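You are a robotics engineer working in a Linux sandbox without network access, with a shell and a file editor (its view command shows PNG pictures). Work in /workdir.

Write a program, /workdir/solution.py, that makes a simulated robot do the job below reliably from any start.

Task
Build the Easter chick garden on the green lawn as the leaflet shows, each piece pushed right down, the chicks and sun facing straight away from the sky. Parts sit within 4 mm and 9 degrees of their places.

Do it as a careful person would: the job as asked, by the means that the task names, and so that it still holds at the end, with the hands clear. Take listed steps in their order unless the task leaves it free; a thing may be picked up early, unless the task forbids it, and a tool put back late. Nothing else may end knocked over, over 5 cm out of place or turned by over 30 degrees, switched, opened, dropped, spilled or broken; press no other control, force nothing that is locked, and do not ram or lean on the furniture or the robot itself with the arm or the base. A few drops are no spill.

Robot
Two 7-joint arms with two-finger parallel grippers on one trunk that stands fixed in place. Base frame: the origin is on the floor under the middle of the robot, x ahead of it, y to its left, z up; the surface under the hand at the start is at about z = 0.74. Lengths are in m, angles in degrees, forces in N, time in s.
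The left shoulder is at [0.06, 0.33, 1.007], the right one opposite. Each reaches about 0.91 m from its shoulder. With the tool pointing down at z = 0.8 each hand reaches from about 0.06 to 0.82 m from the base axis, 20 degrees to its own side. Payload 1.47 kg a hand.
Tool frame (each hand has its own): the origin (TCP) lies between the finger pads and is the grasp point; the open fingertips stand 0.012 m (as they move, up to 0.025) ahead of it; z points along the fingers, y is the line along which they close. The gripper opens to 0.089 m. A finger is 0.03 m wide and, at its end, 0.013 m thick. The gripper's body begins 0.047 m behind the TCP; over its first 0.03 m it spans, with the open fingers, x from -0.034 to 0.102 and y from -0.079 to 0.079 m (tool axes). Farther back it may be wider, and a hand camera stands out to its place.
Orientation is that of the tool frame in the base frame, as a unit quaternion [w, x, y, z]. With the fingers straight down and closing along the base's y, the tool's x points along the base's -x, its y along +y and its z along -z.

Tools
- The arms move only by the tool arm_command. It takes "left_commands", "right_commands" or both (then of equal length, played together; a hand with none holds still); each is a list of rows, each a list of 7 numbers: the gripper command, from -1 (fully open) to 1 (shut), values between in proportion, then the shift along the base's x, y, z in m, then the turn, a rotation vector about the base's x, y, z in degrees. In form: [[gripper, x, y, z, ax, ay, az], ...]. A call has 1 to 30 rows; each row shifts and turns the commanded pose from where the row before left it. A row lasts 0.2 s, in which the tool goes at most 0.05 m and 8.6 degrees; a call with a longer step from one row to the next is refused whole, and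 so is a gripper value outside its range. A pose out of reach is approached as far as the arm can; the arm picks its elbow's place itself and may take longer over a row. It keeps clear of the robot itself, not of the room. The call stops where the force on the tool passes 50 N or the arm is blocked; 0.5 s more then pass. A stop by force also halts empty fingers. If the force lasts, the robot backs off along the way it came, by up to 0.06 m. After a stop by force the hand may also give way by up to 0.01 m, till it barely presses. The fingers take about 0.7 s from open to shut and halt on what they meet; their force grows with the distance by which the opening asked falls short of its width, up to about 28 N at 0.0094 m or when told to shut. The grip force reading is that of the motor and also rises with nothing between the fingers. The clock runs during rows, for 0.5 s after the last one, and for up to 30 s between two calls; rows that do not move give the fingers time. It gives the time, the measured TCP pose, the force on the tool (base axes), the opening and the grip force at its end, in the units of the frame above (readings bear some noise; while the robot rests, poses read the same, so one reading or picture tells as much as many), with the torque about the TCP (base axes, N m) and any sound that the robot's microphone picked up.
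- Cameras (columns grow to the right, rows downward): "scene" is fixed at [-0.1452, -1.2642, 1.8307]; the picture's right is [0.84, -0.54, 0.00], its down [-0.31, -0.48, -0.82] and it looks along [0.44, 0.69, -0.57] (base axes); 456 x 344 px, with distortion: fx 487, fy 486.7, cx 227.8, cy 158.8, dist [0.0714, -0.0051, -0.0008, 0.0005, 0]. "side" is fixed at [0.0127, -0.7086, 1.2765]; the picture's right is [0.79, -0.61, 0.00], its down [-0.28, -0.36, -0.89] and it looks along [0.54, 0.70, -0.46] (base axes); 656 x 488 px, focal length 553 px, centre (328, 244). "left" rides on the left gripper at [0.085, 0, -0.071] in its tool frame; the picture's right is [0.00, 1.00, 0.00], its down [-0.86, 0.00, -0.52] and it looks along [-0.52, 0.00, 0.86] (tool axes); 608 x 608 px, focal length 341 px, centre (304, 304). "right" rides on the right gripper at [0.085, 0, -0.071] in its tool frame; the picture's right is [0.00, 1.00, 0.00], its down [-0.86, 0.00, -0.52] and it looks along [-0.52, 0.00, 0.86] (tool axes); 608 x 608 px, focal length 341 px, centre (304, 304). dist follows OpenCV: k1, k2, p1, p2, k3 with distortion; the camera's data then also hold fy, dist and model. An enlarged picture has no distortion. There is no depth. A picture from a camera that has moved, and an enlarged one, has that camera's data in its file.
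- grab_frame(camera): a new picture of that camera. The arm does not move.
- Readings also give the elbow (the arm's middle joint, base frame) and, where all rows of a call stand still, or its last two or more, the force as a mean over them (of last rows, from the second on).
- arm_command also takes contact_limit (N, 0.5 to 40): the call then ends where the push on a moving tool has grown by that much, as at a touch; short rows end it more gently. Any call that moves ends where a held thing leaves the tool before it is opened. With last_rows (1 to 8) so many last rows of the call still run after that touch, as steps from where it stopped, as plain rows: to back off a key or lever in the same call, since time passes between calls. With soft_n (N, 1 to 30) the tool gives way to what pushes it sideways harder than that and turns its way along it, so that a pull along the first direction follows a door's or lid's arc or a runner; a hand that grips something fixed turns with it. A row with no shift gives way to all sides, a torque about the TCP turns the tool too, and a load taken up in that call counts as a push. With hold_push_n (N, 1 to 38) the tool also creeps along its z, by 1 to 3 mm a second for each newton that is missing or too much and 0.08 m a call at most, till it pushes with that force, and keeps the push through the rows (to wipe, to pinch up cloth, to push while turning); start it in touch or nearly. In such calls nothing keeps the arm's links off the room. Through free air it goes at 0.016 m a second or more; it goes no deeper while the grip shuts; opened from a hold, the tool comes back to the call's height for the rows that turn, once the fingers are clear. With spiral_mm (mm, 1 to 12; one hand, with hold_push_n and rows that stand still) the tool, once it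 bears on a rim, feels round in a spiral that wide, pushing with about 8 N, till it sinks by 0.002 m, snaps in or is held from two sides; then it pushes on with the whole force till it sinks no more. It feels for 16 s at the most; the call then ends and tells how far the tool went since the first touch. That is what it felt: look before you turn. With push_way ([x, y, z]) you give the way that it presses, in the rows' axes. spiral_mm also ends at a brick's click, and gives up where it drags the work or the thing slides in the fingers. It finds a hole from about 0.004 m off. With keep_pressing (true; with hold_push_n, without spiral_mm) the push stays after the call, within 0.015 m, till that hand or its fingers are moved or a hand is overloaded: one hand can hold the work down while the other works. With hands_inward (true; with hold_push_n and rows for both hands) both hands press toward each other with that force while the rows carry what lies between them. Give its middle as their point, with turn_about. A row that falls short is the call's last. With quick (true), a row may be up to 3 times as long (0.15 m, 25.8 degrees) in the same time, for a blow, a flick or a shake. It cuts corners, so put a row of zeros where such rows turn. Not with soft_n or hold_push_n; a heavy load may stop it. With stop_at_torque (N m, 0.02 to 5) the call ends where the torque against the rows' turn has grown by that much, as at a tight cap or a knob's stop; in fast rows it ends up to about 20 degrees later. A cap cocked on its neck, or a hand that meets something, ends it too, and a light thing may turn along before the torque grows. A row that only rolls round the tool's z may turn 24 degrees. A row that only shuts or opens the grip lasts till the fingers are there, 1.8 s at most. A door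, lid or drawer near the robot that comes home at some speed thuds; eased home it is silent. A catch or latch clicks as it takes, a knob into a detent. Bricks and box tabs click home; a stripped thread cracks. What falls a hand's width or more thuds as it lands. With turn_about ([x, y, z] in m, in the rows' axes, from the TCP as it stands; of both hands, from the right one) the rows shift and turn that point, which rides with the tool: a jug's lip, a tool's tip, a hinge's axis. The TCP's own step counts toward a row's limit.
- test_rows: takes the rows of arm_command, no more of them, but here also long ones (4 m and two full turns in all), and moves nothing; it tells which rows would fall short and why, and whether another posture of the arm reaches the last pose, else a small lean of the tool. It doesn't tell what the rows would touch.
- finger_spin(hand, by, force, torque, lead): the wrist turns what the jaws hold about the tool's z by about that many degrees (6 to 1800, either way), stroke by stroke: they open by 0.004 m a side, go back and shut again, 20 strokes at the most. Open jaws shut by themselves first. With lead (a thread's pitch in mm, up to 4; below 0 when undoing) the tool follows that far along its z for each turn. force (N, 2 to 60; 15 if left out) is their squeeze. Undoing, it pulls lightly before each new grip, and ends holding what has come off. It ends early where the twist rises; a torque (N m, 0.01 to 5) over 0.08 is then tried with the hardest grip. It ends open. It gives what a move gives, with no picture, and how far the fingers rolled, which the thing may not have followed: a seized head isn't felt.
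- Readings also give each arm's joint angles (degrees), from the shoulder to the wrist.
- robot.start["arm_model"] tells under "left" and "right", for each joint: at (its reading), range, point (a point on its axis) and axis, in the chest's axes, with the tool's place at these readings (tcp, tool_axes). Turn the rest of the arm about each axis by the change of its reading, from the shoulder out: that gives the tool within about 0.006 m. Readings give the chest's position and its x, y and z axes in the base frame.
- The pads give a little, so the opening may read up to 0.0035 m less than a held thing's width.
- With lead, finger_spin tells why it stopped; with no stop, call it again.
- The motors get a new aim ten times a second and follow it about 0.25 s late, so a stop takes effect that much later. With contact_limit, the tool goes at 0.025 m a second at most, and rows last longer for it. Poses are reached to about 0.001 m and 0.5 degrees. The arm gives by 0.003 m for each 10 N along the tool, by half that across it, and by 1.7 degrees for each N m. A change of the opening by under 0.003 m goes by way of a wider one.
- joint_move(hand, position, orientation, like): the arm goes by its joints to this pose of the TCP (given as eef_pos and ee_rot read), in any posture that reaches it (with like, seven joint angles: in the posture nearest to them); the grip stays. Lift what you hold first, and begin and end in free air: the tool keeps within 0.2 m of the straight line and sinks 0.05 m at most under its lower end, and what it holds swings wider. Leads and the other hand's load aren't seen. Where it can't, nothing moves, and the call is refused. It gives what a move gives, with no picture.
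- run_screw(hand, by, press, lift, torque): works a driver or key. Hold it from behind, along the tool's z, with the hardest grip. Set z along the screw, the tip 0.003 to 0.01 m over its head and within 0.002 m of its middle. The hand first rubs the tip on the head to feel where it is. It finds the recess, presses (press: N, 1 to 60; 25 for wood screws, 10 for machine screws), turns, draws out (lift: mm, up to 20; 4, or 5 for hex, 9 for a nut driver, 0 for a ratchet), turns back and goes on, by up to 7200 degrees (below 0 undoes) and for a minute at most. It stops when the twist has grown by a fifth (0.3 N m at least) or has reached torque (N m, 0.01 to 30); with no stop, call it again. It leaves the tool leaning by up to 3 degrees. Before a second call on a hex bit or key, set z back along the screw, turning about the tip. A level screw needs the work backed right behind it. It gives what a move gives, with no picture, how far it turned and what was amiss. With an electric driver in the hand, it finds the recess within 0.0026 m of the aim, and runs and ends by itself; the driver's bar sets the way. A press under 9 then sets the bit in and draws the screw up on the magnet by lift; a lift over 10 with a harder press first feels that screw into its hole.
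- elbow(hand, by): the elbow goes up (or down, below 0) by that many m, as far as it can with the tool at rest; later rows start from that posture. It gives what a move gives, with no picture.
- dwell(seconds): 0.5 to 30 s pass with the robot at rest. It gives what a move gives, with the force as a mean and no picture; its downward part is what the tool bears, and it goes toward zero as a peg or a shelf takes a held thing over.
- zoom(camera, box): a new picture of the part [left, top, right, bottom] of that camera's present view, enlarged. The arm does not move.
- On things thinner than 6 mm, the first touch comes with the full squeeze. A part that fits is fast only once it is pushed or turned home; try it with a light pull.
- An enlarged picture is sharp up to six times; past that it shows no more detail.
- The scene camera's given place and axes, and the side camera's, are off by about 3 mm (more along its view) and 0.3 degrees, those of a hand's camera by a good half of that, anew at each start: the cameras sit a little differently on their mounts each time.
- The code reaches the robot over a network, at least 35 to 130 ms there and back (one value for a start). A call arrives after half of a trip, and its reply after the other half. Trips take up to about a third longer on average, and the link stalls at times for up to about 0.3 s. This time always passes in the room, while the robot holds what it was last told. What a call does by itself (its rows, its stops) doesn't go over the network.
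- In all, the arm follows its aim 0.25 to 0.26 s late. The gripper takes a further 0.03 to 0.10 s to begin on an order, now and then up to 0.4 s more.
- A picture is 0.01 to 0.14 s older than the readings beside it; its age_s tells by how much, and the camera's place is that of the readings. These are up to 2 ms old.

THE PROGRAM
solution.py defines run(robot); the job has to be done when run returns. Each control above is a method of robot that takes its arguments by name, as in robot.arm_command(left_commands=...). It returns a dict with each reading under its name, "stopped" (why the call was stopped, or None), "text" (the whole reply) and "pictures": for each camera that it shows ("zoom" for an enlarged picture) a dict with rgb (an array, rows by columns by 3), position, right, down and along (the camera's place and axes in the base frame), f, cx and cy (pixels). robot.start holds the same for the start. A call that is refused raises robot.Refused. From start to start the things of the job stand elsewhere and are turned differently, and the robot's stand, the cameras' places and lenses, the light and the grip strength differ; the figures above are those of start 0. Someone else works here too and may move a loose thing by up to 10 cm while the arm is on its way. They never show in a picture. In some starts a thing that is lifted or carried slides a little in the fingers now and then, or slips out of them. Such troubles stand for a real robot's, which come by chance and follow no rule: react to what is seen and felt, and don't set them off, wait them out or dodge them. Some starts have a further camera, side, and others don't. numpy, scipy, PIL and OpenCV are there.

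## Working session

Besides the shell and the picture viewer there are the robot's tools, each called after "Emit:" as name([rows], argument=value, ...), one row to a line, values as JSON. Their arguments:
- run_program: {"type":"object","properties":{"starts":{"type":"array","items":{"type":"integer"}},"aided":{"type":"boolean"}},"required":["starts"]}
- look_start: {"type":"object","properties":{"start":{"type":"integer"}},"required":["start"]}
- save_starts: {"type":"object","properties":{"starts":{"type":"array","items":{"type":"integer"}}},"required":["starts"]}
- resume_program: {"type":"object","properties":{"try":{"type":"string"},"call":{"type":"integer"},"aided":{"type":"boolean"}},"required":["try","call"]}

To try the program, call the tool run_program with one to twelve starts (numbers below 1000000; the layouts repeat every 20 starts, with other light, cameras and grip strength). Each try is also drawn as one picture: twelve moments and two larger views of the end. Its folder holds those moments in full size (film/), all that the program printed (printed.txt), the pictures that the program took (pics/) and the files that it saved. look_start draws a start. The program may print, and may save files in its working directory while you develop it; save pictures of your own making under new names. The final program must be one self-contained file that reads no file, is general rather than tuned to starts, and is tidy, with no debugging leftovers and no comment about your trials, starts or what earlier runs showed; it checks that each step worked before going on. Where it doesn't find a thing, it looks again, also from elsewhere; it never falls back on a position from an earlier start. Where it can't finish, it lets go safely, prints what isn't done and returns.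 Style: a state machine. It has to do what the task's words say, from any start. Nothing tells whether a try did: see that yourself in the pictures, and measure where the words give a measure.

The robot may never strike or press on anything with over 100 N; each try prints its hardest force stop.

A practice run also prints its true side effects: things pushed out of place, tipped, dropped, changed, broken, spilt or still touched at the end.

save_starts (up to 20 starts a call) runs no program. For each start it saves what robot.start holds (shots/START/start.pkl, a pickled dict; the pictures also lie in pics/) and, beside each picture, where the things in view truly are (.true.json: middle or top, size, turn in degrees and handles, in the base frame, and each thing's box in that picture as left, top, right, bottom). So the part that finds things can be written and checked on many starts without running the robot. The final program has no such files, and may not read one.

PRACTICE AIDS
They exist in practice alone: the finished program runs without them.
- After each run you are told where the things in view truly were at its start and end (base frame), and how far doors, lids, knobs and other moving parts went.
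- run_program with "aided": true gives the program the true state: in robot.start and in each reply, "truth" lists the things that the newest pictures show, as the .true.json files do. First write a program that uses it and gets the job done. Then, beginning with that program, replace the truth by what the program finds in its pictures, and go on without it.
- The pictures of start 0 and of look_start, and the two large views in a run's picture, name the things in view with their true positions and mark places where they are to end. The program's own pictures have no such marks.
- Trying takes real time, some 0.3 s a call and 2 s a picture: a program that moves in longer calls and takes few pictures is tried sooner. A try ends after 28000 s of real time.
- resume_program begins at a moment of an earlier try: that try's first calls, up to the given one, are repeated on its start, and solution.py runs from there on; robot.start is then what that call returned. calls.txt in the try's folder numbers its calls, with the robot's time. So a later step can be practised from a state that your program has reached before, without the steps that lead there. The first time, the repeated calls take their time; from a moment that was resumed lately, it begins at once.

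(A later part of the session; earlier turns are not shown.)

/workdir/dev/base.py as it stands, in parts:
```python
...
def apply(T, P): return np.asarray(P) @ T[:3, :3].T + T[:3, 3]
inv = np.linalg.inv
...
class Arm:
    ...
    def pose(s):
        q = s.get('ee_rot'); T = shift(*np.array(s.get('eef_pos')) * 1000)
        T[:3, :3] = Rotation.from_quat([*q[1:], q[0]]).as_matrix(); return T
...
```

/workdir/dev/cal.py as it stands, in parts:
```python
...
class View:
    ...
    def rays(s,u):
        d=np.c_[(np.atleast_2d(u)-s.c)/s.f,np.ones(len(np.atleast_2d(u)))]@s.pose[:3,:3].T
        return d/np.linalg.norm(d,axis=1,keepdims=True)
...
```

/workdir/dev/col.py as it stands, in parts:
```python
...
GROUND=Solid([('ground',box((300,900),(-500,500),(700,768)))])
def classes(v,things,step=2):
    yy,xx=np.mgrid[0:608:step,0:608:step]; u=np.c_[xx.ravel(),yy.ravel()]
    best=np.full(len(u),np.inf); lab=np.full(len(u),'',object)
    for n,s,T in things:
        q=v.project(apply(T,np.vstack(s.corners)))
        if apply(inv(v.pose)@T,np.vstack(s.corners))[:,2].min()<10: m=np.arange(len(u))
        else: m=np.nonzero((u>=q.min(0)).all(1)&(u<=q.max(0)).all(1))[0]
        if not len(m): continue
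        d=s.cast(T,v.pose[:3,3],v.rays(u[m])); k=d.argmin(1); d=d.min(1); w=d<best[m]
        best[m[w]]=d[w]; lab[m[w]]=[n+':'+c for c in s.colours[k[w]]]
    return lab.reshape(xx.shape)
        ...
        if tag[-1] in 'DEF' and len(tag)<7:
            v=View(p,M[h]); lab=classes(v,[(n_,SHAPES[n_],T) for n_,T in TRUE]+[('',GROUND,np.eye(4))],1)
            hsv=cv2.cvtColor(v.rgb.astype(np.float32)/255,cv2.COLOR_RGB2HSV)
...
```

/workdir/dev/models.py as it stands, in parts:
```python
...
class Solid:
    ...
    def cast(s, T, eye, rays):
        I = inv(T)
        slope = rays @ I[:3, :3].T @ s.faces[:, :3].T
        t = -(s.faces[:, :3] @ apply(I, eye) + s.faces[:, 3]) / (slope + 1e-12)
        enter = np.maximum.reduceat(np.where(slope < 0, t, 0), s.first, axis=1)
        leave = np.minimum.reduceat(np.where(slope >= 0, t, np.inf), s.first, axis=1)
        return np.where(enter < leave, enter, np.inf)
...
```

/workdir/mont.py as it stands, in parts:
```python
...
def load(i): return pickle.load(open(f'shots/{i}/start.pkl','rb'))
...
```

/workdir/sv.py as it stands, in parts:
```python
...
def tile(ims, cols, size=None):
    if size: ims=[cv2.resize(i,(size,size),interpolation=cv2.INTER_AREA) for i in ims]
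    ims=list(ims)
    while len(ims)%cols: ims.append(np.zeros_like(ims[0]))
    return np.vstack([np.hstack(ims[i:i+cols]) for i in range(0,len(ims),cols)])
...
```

```bash
cd /workdir && cat dev/shape.py sv.py an4.py | head -120; ls runs/010_start20 runs/010_start20/film; cat runs/010_start20/printed.txt | head -60; ls shots/0 shots/0/pics
```

```text
from cal import *
from sv import tile
def toolpose(r,h):
    q=r[h+'_ee_rot']; T=shift(*np.array(r[h+'_eef_pos'])*1000); T[:3,:3]=Rotation.from_quat([*q[1:],q[0]]).as_matrix(); return T
def ortho(v,c,w,hgt,res,label=''):
    d=c-v.pose[:3,3]; d[2]=0; d/=np.linalg.norm(d); r=np.cross(d,[0,0,1])
    xs=np.arange(-w,w,res); zs=np.arange(hgt[1],hgt[0],-res)
    P=c+xs[None,:,None]*r+zs[:,None,None]*np.array([0,0,1.])
    u=v.project(P).astype(np.float32)
    im=cv2.remap(v.rgb,u[...,0],u[...,1],cv2.INTER_LINEAR)[...,::-1].copy()
    ov=im.copy()
    for x in range(-int(w)//5*5,int(w),5): cv2.line(ov,(int(round((x+w)/res)),0),(int(round((x+w)/res)),9999),(255,0,255) if x%10==0 else (255,255,0),1)
    for z in range(int(hgt[0])//5*5,int(hgt[1]),5): cv2.line(ov,(0,int(round((hgt[1]-z)/res))),(9999,int(round((hgt[1]-z)/res))),(255,0,255) if z%10==0 else (255,255,0),1)
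    im=cv2.addWeighted(im,.75,ov,.25,0)
    for x in range(-int(w)//10*10,int(w),10): cv2.putText(im,str(x),(int((x+w)/res)+2,12),0,.4,(255,0,0))
    for z in range(int(hgt[0])//10*10,int(hgt[1]),10): cv2.putText(im,str(z),(2,int((hgt[1]-z)/res)-2),0,.4,(255,0,0))
    cv2.putText(im,label,(40,35),0,.6,(0,0,255),2)
    return im
if __name__=='__main__':
    log={l[0]:l for l in pickle.load(open('runs/010_start23/survey.pkl','rb'))}; L,M=pickle.load(open('runs/010_start23/cal.pkl','rb'))
    old={l[0]:l for l in pickle.load(open('runs/009_start4/survey.pkl','rb'))}
    ims=[]
    for lg,t,hg in ((old,'egg90',26),(old,'nest90',15),(old,'body90',24),(old,'body30',24),(old,'head90',17),(log,'head -45',17)):
        tag,h,r,p,zs=lg[t]; o='left' if h=='right' else 'right'
        ims.append(ortho(View(zs[0],M[h] if lg is log else np.eye(4)),apply(toolpose(r,o),[0,0,14+hg]),32.5,(-20,55),.1,t))
    cv2.imwrite('v/a.png',tile(ims,3))
    ims=[]
    for lg,t,hg,w,zz,rs in ((old,'tulip90',44,32.5,(-20,60),.1),(old,'wicket180',46,32.5,(-20,60),.1),(log,'sun 135',102,32.5,(60,140),.1),(log,'sun 45',102,32.5,(-20,60),.1),(log,'tulip -45',44,32.5,(-20,60),.1),(old,'panel180',44,65,(-20,140),.2)):
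        tag,h,r,p,zs=lg[t]; o='left' if h=='right' else 'right'
        ims.append(ortho(View(zs[0],M[h] if lg is log else np.eye(4)),apply(toolpose(r,o),[0,0,14])-[0,0,hg],w,zz,rs,t))
    cv2.imwrite('v/b.png',tile(ims,3))
import pickle, cv2, numpy as np, sys
def tile(ims, cols, size=None):
    if size: ims=[cv2.resize(i,(size,size),interpolation=cv2.INTER_AREA) for i in ims]
    ims=list(ims)
    while len(ims)%cols: ims.append(np.zeros_like(ims[0]))
    return np.vstack([np.hstack(ims[i:i+cols]) for i in range(0,len(ims),cols)])
if __name__=='__main__':
    log=pickle.load(open(sys.argv[1],'rb'))
    for tag,h,r,p,zs in log:
        ims=[np.ascontiguousarray(q['rgb'][::-1,::-1,::-1]) for q in [p]+zs]
        cv2.imwrite(f'v/{tag}.png',tile(ims,3 if len(ims)<=6 else 4))
        print(tag,len(ims))
import pickle, numpy as np, cv2
from lib0 import *
from sv import tile
np.set_printoptions(precision=4,suppress=True,linewidth=200)
log={l[0]:l for l in pickle.load(open('runs/004_start4/survey.pkl','rb'))}
best=pickle.load(open('best4.pkl','rb'))
def cal(q,x=best):
    M=np.stack([q['right'],q['down'],q['along']],1)
    M2=M@Rot.from_rotvec(x[3:6]).as_matrix()
    return dict(q,position=q['position']+M@x[:3],right=M2[:,0],down=M2[:,1],along=M2[:,2])
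def ray(p,u):
    u=np.atleast_2d(u)
    d=p['along']+np.outer((u[:,0]-p['cx'])/p['f'],p['right'])+np.outer((u[:,1]-p['cy'])/p['f'],p['down'])
    return d/np.linalg.norm(d,axis=1)[:,None]
def onz(p,u,z):
    d=ray(p,u); return p['position']+d*((z-p['position'][2])/d[:,2:3])
def tri(*obs):
    A=np.zeros((3,3));b=np.zeros(3)
    for p,u in obs:
        d=ray(p,u)[0];M=np.eye(3)-np.outer(d,d);A+=M;b+=M@p['position']
    return np.linalg.solve(A,b)
if __name__=='__main__':
    A=[cal(q) for q in log['rtray'][4]]; B=[cal(q) for q in log['rtray_low'][4]]
    fa=lambda x,y:(608-x%608,608-y%608)
    fb=lambda x,y:(608-(x/.7)%608,608-(y/.7)%608)
    print('hole1',tri((A[0],fa(842,317)),(B[0],fb(615,112))))
    for a,b in [((831,575),(564,381)),((948,570),(638,379)),((1040,527),(698,365)),((1137,441),(759,336))]:
        print('toe',tri((A[0],fa(*a)),(B[0],fb(*b))))
    print('beak',tri((A[3],fa(195,1124)),(B[1],fb(997,274))))
    print('eye',tri((A[3],fa(322,1060)),(B[1],fb(1076,207))),tri((A[3],fa(183,960)),(B[1],fb(990,180))))
    print('head',tri((A[3],fa(317,866)),(B[1],fb(1073,187))))
    for k,(h,t) in enumerate([((842,317),[(831,575),(1137,441)]),((1463,302),[(1334,466),(1524,607)]),((2075,300),[(2019,607),(2261,575)])]):
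        H=onz(A[k],fa(*h),0.8115)[0]; T=onz(A[k],[fa(*x) for x in t],0.7685); d=T.mean(0)-H
        print(H,T.mean(0),np.degrees(np.arctan2(-d[1],-d[0])))
    for k,(c,t) in enumerate([((317,866),(195,1124)),((926,973),(982,1165)),((1528,996),(1401,1089))]):
        H=onz(A[3+k],fa(*c),0.7815)[0]; T=onz(A[3+k],fa(*t),0.7795)[0]; d=T-H
        print(H,T,np.degrees(np.arctan2(-d[1],-d[0])),np.linalg.norm(d))
runs/010_start20:
cal.pkl
calls.txt
film
film.png
pics
printed.txt
solution.py
survey.pkl

runs/010_start20/film:
00_0s.png
01_21s.png
02_44s.png
03_63s.png
04_83s.png
05_106s.png
06_126s.png
07_157s.png
08_186s.png
09_224s.png
10_281s.png
11_323s.png
['scene', 'right', 'left', 'side']
left A [528.46 -31.02 990.91] [36.9, 22.9, 0.9, 83.0, -0.4, 73.8, -122.4]
left B [562.61 -25.   990.91] [52.4, 30.9, -24.4, 73.6, 12.3, 78.0, 28.8]
left C [545.    46.59 979.16] [56.9, 14.9, -35.5, 101.6, 25.8, 62.5, 101.3]
left F [ 607.87  310.   1029.1 ] [31.8, 15.9, -35.1, 89.8, 9.8, 76.9, -4.1]
left E [ 580.    221.2  1013.74] [37.1, 15.0, -22.0, 92.0, -9.3, 78.2, -72.4]
left D [ 534.33  293.38 1025.76] [29.9, -4.4, -23.8, 113.0, -4.1, 66.5, -152.4]
right A [528.46 -18.98 990.91] [42.1, 17.7, -9.9, 91.0, 3.2, 71.5, -128.1]
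right B [562.61 -25.   990.91] [56.6, 25.6, -33.1, 82.9, 14.2, 75.9, 22.5]
right C [545.   -96.59 979.16] [63.5, 12.6, -47.1, 105.7, 26.5, 63.7, 95.6]
right F [ 607.87 -310.   1029.1 ] [37.7, 17.5, -42.6, 89.7, 12.3, 77.1, -6.2]
right E [ 580.   -221.2  1013.74] [42.9, 15.2, -28.9, 92.6, -7.5, 77.7, -73.5]
right D [ 534.33 -293.38 1025.76] [36.5, -4.7, -30.0, 113.1, -4.8, 66.5, -151.7]
{'stopped': None, 'text': 'right hand would fall short: row 2, 3, 4 (row 2: the arm is stretched; short by 0.293 m and 0.0 degrees; no clear posture reaches the last pose from here)', 'right hand would fall short': 'row 2, 3, 4 (row 2: the arm is stretched; short by 0.293 m and 0.0 degrees; no clear posture reaches the last pose from here)', 'pictures': {}}
{'stopped': None, 'text': 'every row is in reach', 'every row is in reach': '', 'pictures': {}}
[10.4, 0.1, -18.2, 129.3, 69.7, 83.5, 50.7]
== egg 64.1
gaps [0.0295, 0.0295, 0.0295, 0.0295, 0.0295]
settle (0, 0)
[[ 1.2  -0.2  -6.    0.08 -0.08  0.08]
 [-0.4   0.7  -0.2   0.08 -0.08  0.24]
 [ 0.2  -0.6  -0.4  -0.4   0.24 -0.24]
 [-1.   -0.2  -0.3   0.08 -0.08 -0.24]
 [ 0.8   0.1  -0.2   0.08 -0.08  0.24]
 [-0.2   0.2   0.1   0.08 -0.08  0.24]
 [ 0.2   0.    0.3   0.32  0.32 -0.4 ]]
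probe [ 0.6   0.2  -4.8   0.32  0.32 -0.4 ] False [-0.3, -0.1, -0.3]
pushed [ 0.2   0.7   0.3   0.16 -0.   -0.4 ]
== panel 99.2
gaps [0.0026, 0.0026, 0.0026, 0.0026, 0.0026]
settle (0, 0)
[[ 0.2  -0.4  -7.3   0.12 -0.23  0.46]
 [ 0.4   0.3   0.9  -0.23 -0.   -0.11]
 [-0.1  -0.1   0.4   0.23 -0.23 -0.11]
 [-0.5   0.   -0.4   0.11  0.46 -0.12]
 [ 0.    0.1   0.1  -0.23 -0.   -0.11]
 [-0.1   0.    0.1   0.23 -0.34  0.34]
 [ 0.    0.1   0.1  -0.23 -0.   -0.11]]
probe [ -0.3    0.5  -14.3   -0.23   0.     0.  ] True [-0.4, -0.1, -1.3]
settle (0.8, 0)
[[ 1.    0.3  -1.3  -0.23 -0.   -0.11]
 [-0.5  -0.1   0.   -0.23 -0.   -0.11]
 [-0.5  -0.3  -0.1   0.46  0.23 -0.  ]
 [ 0.6  -0.4   0.1  -0.23  0.    0.  ]
 [ 0.6  -0.5   0.2  -0.23  0.    0.  ]
 [-0.8   0.6   0.4   0.11 -0.34  0.  ]
 [ 0.   -0.3  -0.1   0.46  0.23 -0.  ]]
probe [ -1.1   -0.2  -15.7    0.46   0.23  -0.  ] True [0.0, -0.1, 0.2]
settle (-0.8, 0)
[[-1.1   1.   -1.6   0.46  0.23 -0.  ]
 [-0.2  -0.2  -0.2  -0.23  0.    0.  ]
 [-0.2  -0.3  -0.2  -0.23  0.    0.  ]
 [-0.2  -0.3  -0.2  -0.23  0.    0.  ]
 [ 0.1   0.1  -0.1   0.46  0.23 -0.  ]
 [ 0.2   0.2   1.1   0.11 -0.23  0.  ]
 [-0.2  -0.6   0.1  -0.23  0.    0.  ]]
probe [  0.6   -0.5  -15.8   -0.23   0.     0.  ] True [0.4, 0.5, 0.5]
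settle (0, 0.8)
[[ 0.9   0.4  -2.4  -0.23  0.    0.  ]
 [ 0.9   0.3  -0.4  -0.23 -0.11  0.  ]
shots/0:
pics
start.pkl

shots/0/pics:
000_left.json
000_left.png
000_left.true.json
000_right.json
000_right.png
000_right.true.json
000_scene.json
000_scene.png
000_scene.true.json
000_side.json
000_side.png
000_side.true.json
```

View /workdir/start0/pics/000_side.png

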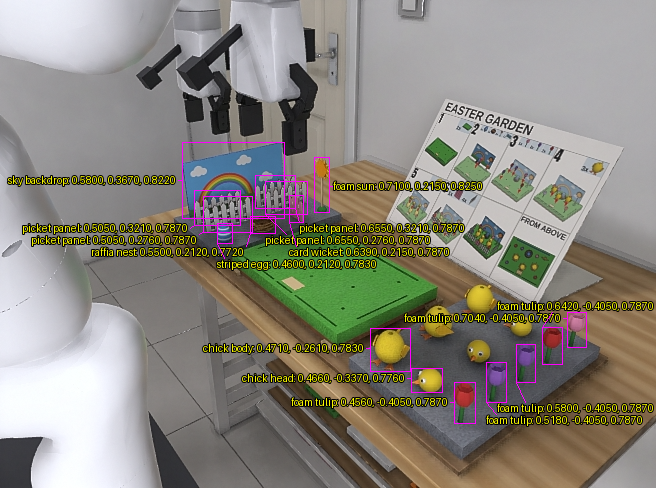

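View /workdir/start0/pics/000_scene.png

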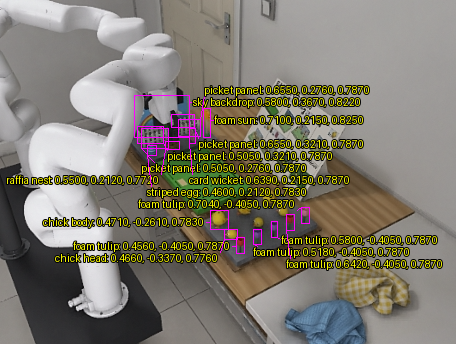

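```bash
cd /workdir && python - <<'E'
import re
s=open('dev/col.py').read()
s=s.replace("""        if apply(inv(v.pose)@T,np.vstack(s.corners))[:,2].min()<10: m=np.arange(len(u))
        else: m=""","""        if apply(inv(v.pose)@T,np.vstack(s.corners))[:,2].min()<10: continue
        else: m=""")
s=s.replace("d=s.cast(T,v.pose[:3,3],v.rays(u[m]));","d=np.vstack([s.cast(T,v.pose[:3,3],v.rays(u[q])) for q in np.array_split(m,len(m)//2000+1)]);")
s=s.replace("+[('',GROUND,np.eye(4))]","")
open('dev/col.py','w').write(s)
E
timeout 500 python dev/col.py
python - <<'E'
import pickle
s=pickle.load(open('/workdir/shots/0/start.pkl','rb'))
print(s.keys()); 
for j in s['arm_model']['left'] if isinstance(s['arm_model']['left'],list) else s['arm_model']['left'].items(): print(j)
E
```

```text
body:orange    12 H 21.0 [24. 25. 26.] 36.0  S 0.54 [0.71 0.75 0.77] 0.83  V 0.63 [0.69 0.79 0.87] 0.9
body:yellow    12 H 44.0 [49. 50. 53.] 59.0  S 0.59 [0.71 0.78 0.79] 0.87  V 0.52 [0.76 0.88 0.96] 1.0
egg:blue       12 H 205.0 [212. 214. 218.] 240.0  S 0.05 [0.43 0.55 0.6 ] 0.68  V 0.3 [0.47 0.65 0.89] 1.0
head:orange    12 H 22.0 [25. 27. 28.] 43.0  S 0.56 [0.71 0.75 0.79] 0.9  V 0.42 [0.57 0.83 0.92] 1.0
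head:white     12 H 0.0 [30. 41. 53.] 240.0  S 0.0 [0.02 0.07 0.15] 0.54  V 0.1 [0.72 0.92 1.  ] 1.0
head:yellow    12 H 47.0 [49. 50. 52.] 57.0  S 0.59 [0.73 0.78 0.8 ] 0.83  V 0.49 [0.69 0.88 0.94] 1.0
nest:raffia    12 H 23.0 [24. 26. 29.] 31.0  S 0.47 [0.5  0.56 0.62] 0.76  V 0.18 [0.31 0.42 0.53] 0.67
panel:bark     12 H -146.0 [-75. -12.  10.] 55.0  S 0.03 [0.09 0.12 0.35] 0.45  V 0.18 [0.26 0.35 0.45] 0.73
panel:white    12 H 0.0 [ 15. 235. 300.] 348.0  S 0.02 [0.04 0.08 0.13] 0.17  V 0.17 [0.27 0.49 0.65] 0.89
pink:pink      12 H -26.0 [-24. -19. -17.] -12.0  S 0.32 [0.39 0.41 0.43] 0.47  V 0.49 [0.59 0.7  0.83] 0.94
pink:stem      12 H 36.0 [114. 127. 231.] 300.0  S 0.02 [0.07 0.24 0.5 ] 0.63  V 0.13 [0.21 0.27 0.41] 0.53
purple:purple  12 H 268.0 [271. 273. 279.] 287.0  S 0.38 [0.46 0.47 0.48] 0.54  V 0.25 [0.38 0.53 0.65] 0.76
purple:stem    12 H 107.0 [111. 125. 180.] 260.0  S 0.04 [0.09 0.37 0.47] 0.57  V 0.13 [0.17 0.26 0.33] 0.56
red:red        12 H 0.0 [2. 2. 3.] 8.0  S 0.61 [0.73 0.74 0.78] 0.81  V 0.34 [0.45 0.62 0.67] 0.78
red:stem       12 H 65.0 [112. 125. 220.] 270.0  S 0.02 [0.07 0.33 0.52] 0.59  V 0.13 [0.19 0.28 0.41] 0.55
sky:blue       12 H 29.0 [205. 208. 209.] 233.0  S 0.16 [0.42 0.51 0.57] 0.59  V 0.29 [0.62 0.78 0.86] 0.91
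sun:gold       12 H 28.0 [31. 34. 37.] 50.0  S 0.15 [0.82 0.86 0.89] 0.95  V 0.46 [0.55 0.77 0.9 ] 1.0
sun:stem       12 H 102.0 [108. 117. 122.] 131.0  S 0.16 [0.53 0.56 0.59] 0.62  V 0.22 [0.34 0.41 0.49] 0.6
sun:wood       12 H 26.0 [29. 32. 41.] 77.0  S 0.26 [0.29 0.37 0.47] 0.79  V 0.27 [0.38 0.58 0.81] 0.85
wicket:pink    12 H -115.0 [-36. -23.  -8.] -5.0  S 0.08 [0.31 0.37 0.45] 0.49  V 0.14 [0.35 0.62 0.78] 0.95
dict_keys(['stopped', 'text', 'clock', 'left_eef_pos', 'left_ee_rot', 'left_ft_force', 'left_torque', 'left_finger_gap', 'left_grip_force', 'left_joint angles', 'left_elbow', 'right_eef_pos', 'right_ee_rot', 'right_ft_force', 'right_torque', 'right_finger_gap', 'right_grip_force', 'right_joint angles', 'right_elbow', 'chest position', 'chest axes', 'pictures', 'arm_model'])
('at', [39.34, -15.37, -14.4, 121.96, -3.95, 72.99, -153.38])
('range', [[-175.0, 175.0], [-116.0, 118.0], [-175.0, 175.0], [-3.0, 181.0], [-175.0, 175.0], [-95.0, 178.0], [-175.0, 175.0]])
('point', [[0.06, 0.33, 0.0], [0.06, 0.33, 0.0], [-0.0001, 0.3792, 0.2825], [0.0461, 0.3583, 0.296], [0.3616, 0.2063, 0.2697], [0.3616, 0.2063, 0.2697], [0.4295, 0.1722, 0.1727]])
('axis', [[0.0, 0.0, -1.0], [0.634, 0.7734, 0.0], [0.205, -0.1681, -0.9642], [0.4287, 0.9011, -0.0659], [-0.855, 0.4282, 0.2926], [0.4478, 0.8942, 0.0], [0.0001, 0.0, 1.0]])
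('slides', [False, False, False, False, False, False, False])
('tcp', [0.4295, 0.1722, 0.0229])
('tool_axes', [[-1.0, -0.0003, 0.0001], [-0.0003, 1.0, 0.0], [-0.0001, 0.0, -1.0]])
```

View /workdir/v/a.png

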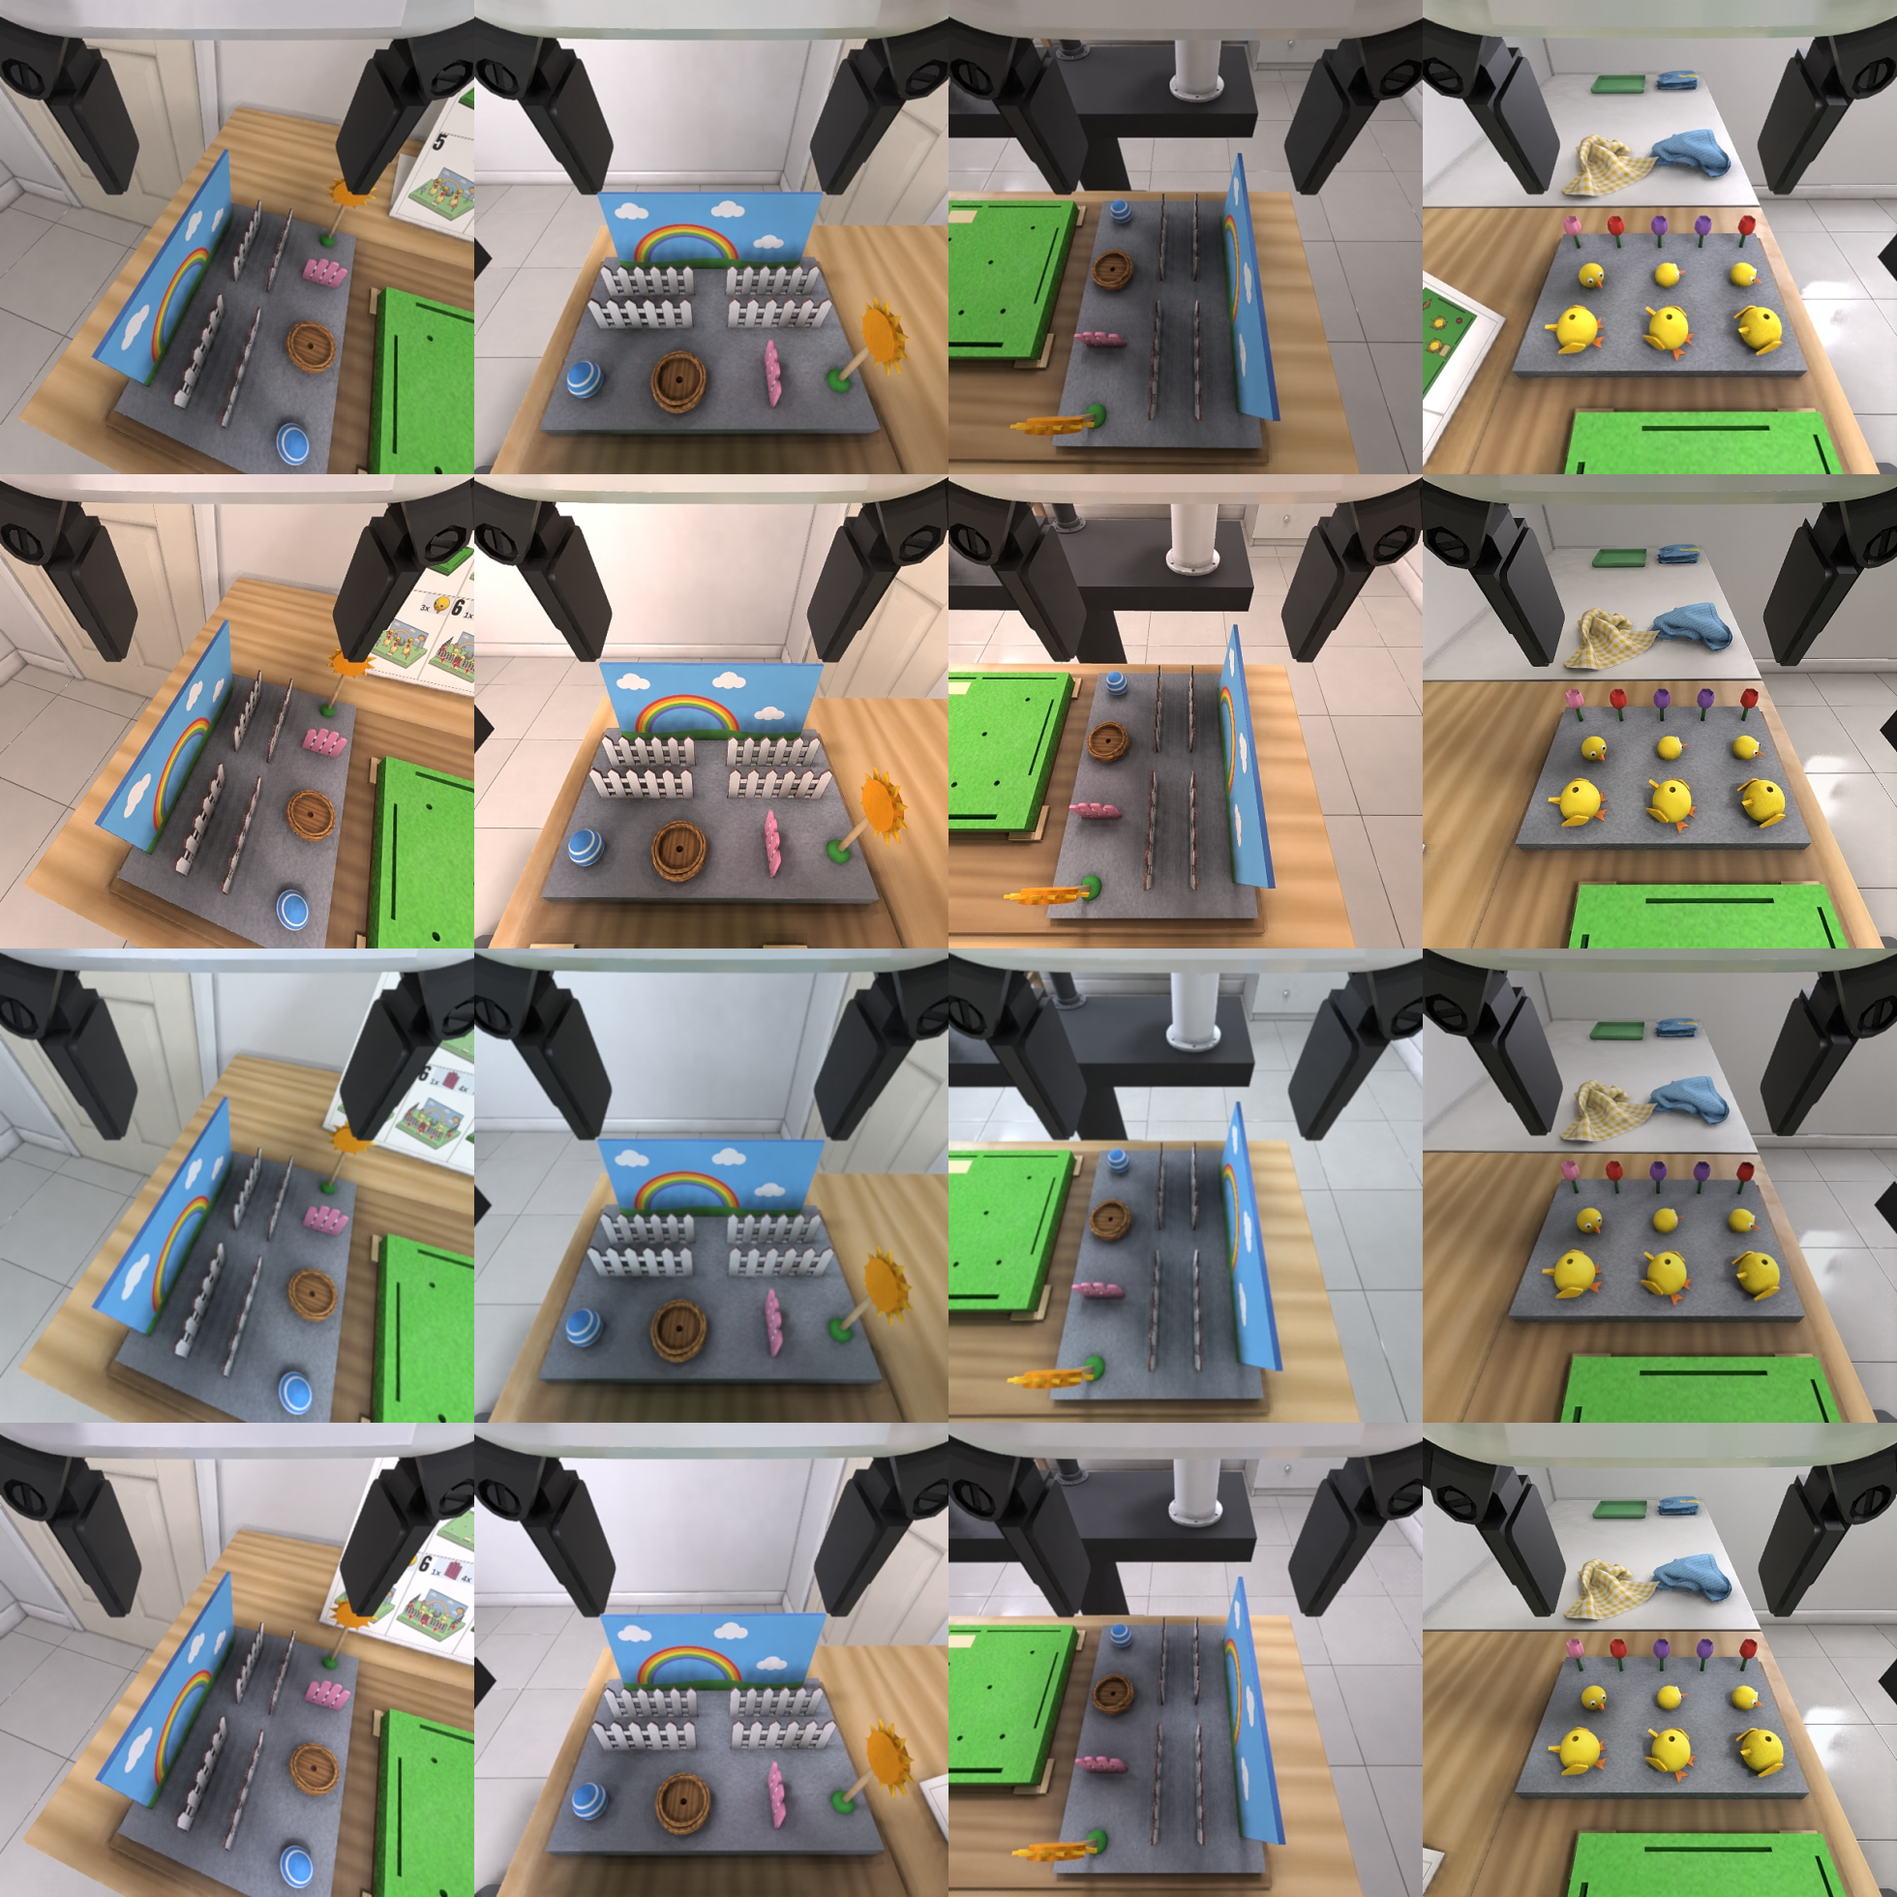

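```bash
cd /workdir && python - <<'E'
import pickle,numpy as np,cv2
from sv import tile
ims=[]
for n in (20,21,22):
    log={l[0]:l for l in pickle.load(open(f'runs/010_start{n}/survey.pkl','rb'))}
    ims+=[np.ascontiguousarray(np.rot90(log[t][4][0]['rgb'][:,:,::-1],2)) for t in ('panel 225','panel 135','egg 45','tulip -45')]
    ims+=[np.ascontiguousarray(log['panel back'][3]['rgb'][::-1,::-1,::-1])]
cv2.imwrite('v/a.png',tile(ims,5,400))
E
```

```text
(no output)
```

View /workdir/v/a.png

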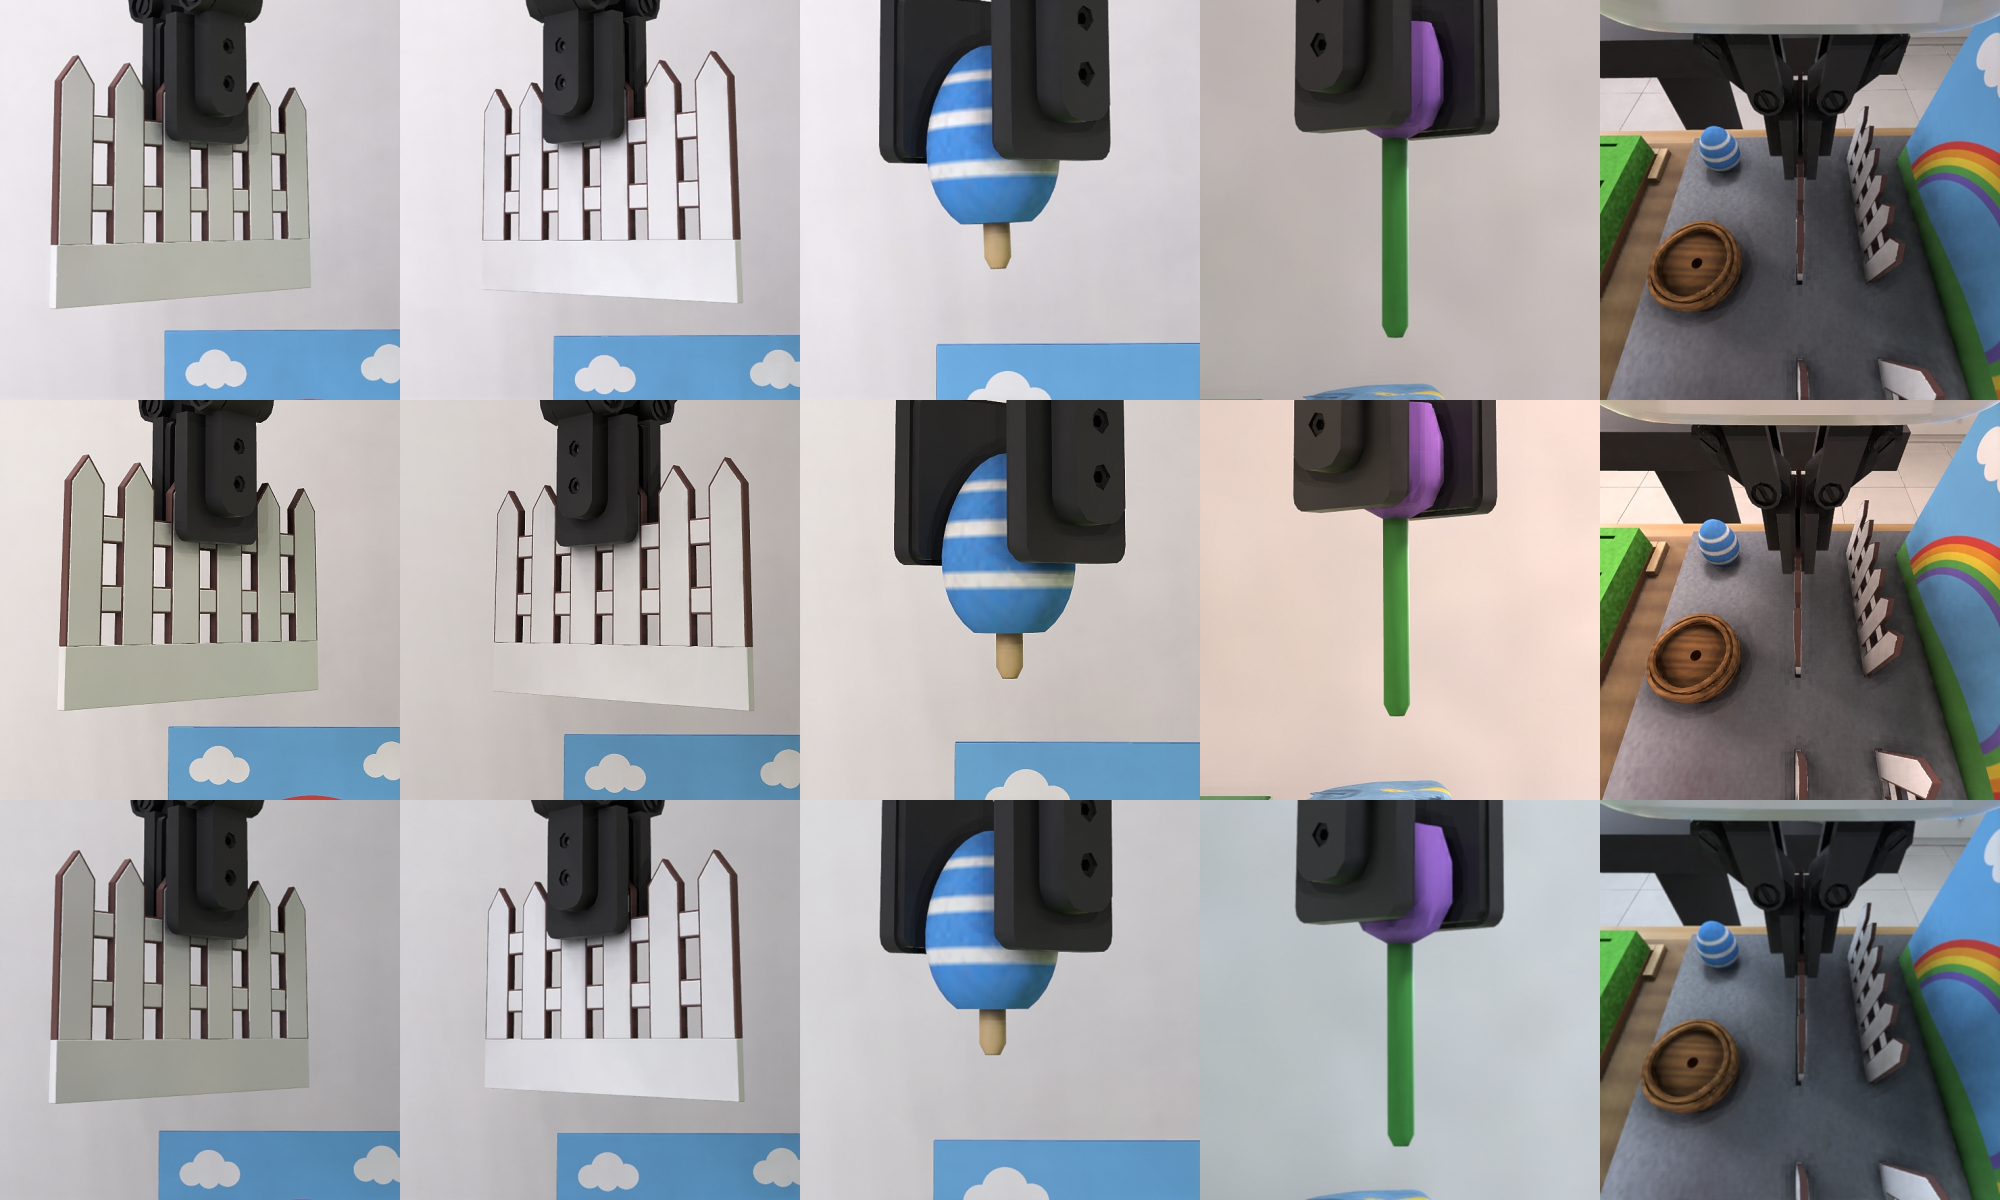

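```bash
cd /workdir && df -h . | tail -1 && du -sh runs/010_start20 && ls runs/010_start20/pics | head -8 && cat runs/010_start20/pics/$(ls runs/010_start20/pics | grep zoom | grep json | head -1) && head -c 900 runs/010_start20/calls.txt; cat shots/0/pics/000_side.true.json | head -c 900
```

```text
/dev/vda        252G  2.4G   79G   3% /
116M	runs/010_start20
000_left.json
000_left.png
000_right.json
000_right.png
000_scene.json
000_scene.png
000_side.json
000_side.png
{"position": [0.4469, -0.0587, 1.0605], "right": [-0.34, 0.9405, -0.0021], "down": [0.803, 0.2914, 0.52], "along": [0.4897, 0.1752, -0.8542], "f": 875.0, "cx": 107.7, "cy": 407.9, "age_s": 0.038}1 2.4 s arm_command
2 4.9 s arm_command
3 7.9 s arm_command
4 7.9 s grab_frame
5 8.0 s zoom
6 8.1 s zoom
7 13.3 s arm_command
8 13.4 s grab_frame
9 13.4 s zoom
10 13.5 s zoom
11 16.9 s arm_command
12 16.9 s grab_frame
13 17.0 s zoom
14 17.1 s zoom
15 20.5 s arm_command
16 20.5 s grab_frame
17 23.9 s arm_command
18 24.0 s grab_frame
19 26.8 s arm_command
20 26.8 s grab_frame
21 28.8 s arm_command
22 31.6 s arm_command
23 31.7 s grab_frame
24 31.7 s zoom
25 31.8 s zoom
26 37.0 s arm_command
27 37.1 s grab_frame
28 37.2 s zoom
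29 37.2 s zoom
30 40.6 s arm_command
31 40.7 s grab_frame
32 40.8 s zoom
33 40.9 s zoom
34 44.2 s arm_command
35 44.3 s grab_frame
36 47.7 s arm_command
37 47.8 s grab_frame
38 50.5 s arm_command
39 50.6 s grab_frame
40 53.0 s arm_command
41 53.0 s grab_frame
42 53.1 s zoom
43 53.2 s test_rows
44 53.2 s test_rows
45 56.2 s arm_command
46 62.8 s arm_command
47 64.1 s a{"time_s": 0.0, "things": [{"name": "sky backdrop", "centre": [0.58, 0.367, 0.822], "size": [0.25, 0.005, 0.14], "yaw": 0.0, "tilt": 1, "foot_top_z": [0.752, 0.892], "box": [182, 142, 284, 218]}, {"name": "foam sun", "centre": [0.71, 0.215, 0.825], "size": [0.056, 0.022, 0.142], "yaw": -90.0, "tilt": 0, "foot_top_z": [0.754, 0.896], "box": [314, 157, 329, 212]}, {"name": "picket panel", "centre": [0.655, 0.321, 0.787], "size": [0.11, 0.003, 0.071], "yaw": 0.0, "tilt": 2, "foot_top_z": [0.752, 0.823], "box": [255, 175, 295, 208]}, {"name": "picket panel", "centre": [0.505, 0.321, 0.787], "size": [0.11, 0.003, 0.071], "yaw": 0.0, "tilt": 2, "foot_top_z": [0.752, 0.823], "box": [194, 190, 240, 225]}, {"name": "picket panel", "centre": [0.655, 0.276, 0.787], "size": [0.11, 0.003, 0.071], "yaw": 0.0, "tilt": 2, "foot_top_z": [0.752, 0.823], "box": [265, 181, 307, 214]}, {"name": "picket panel
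```

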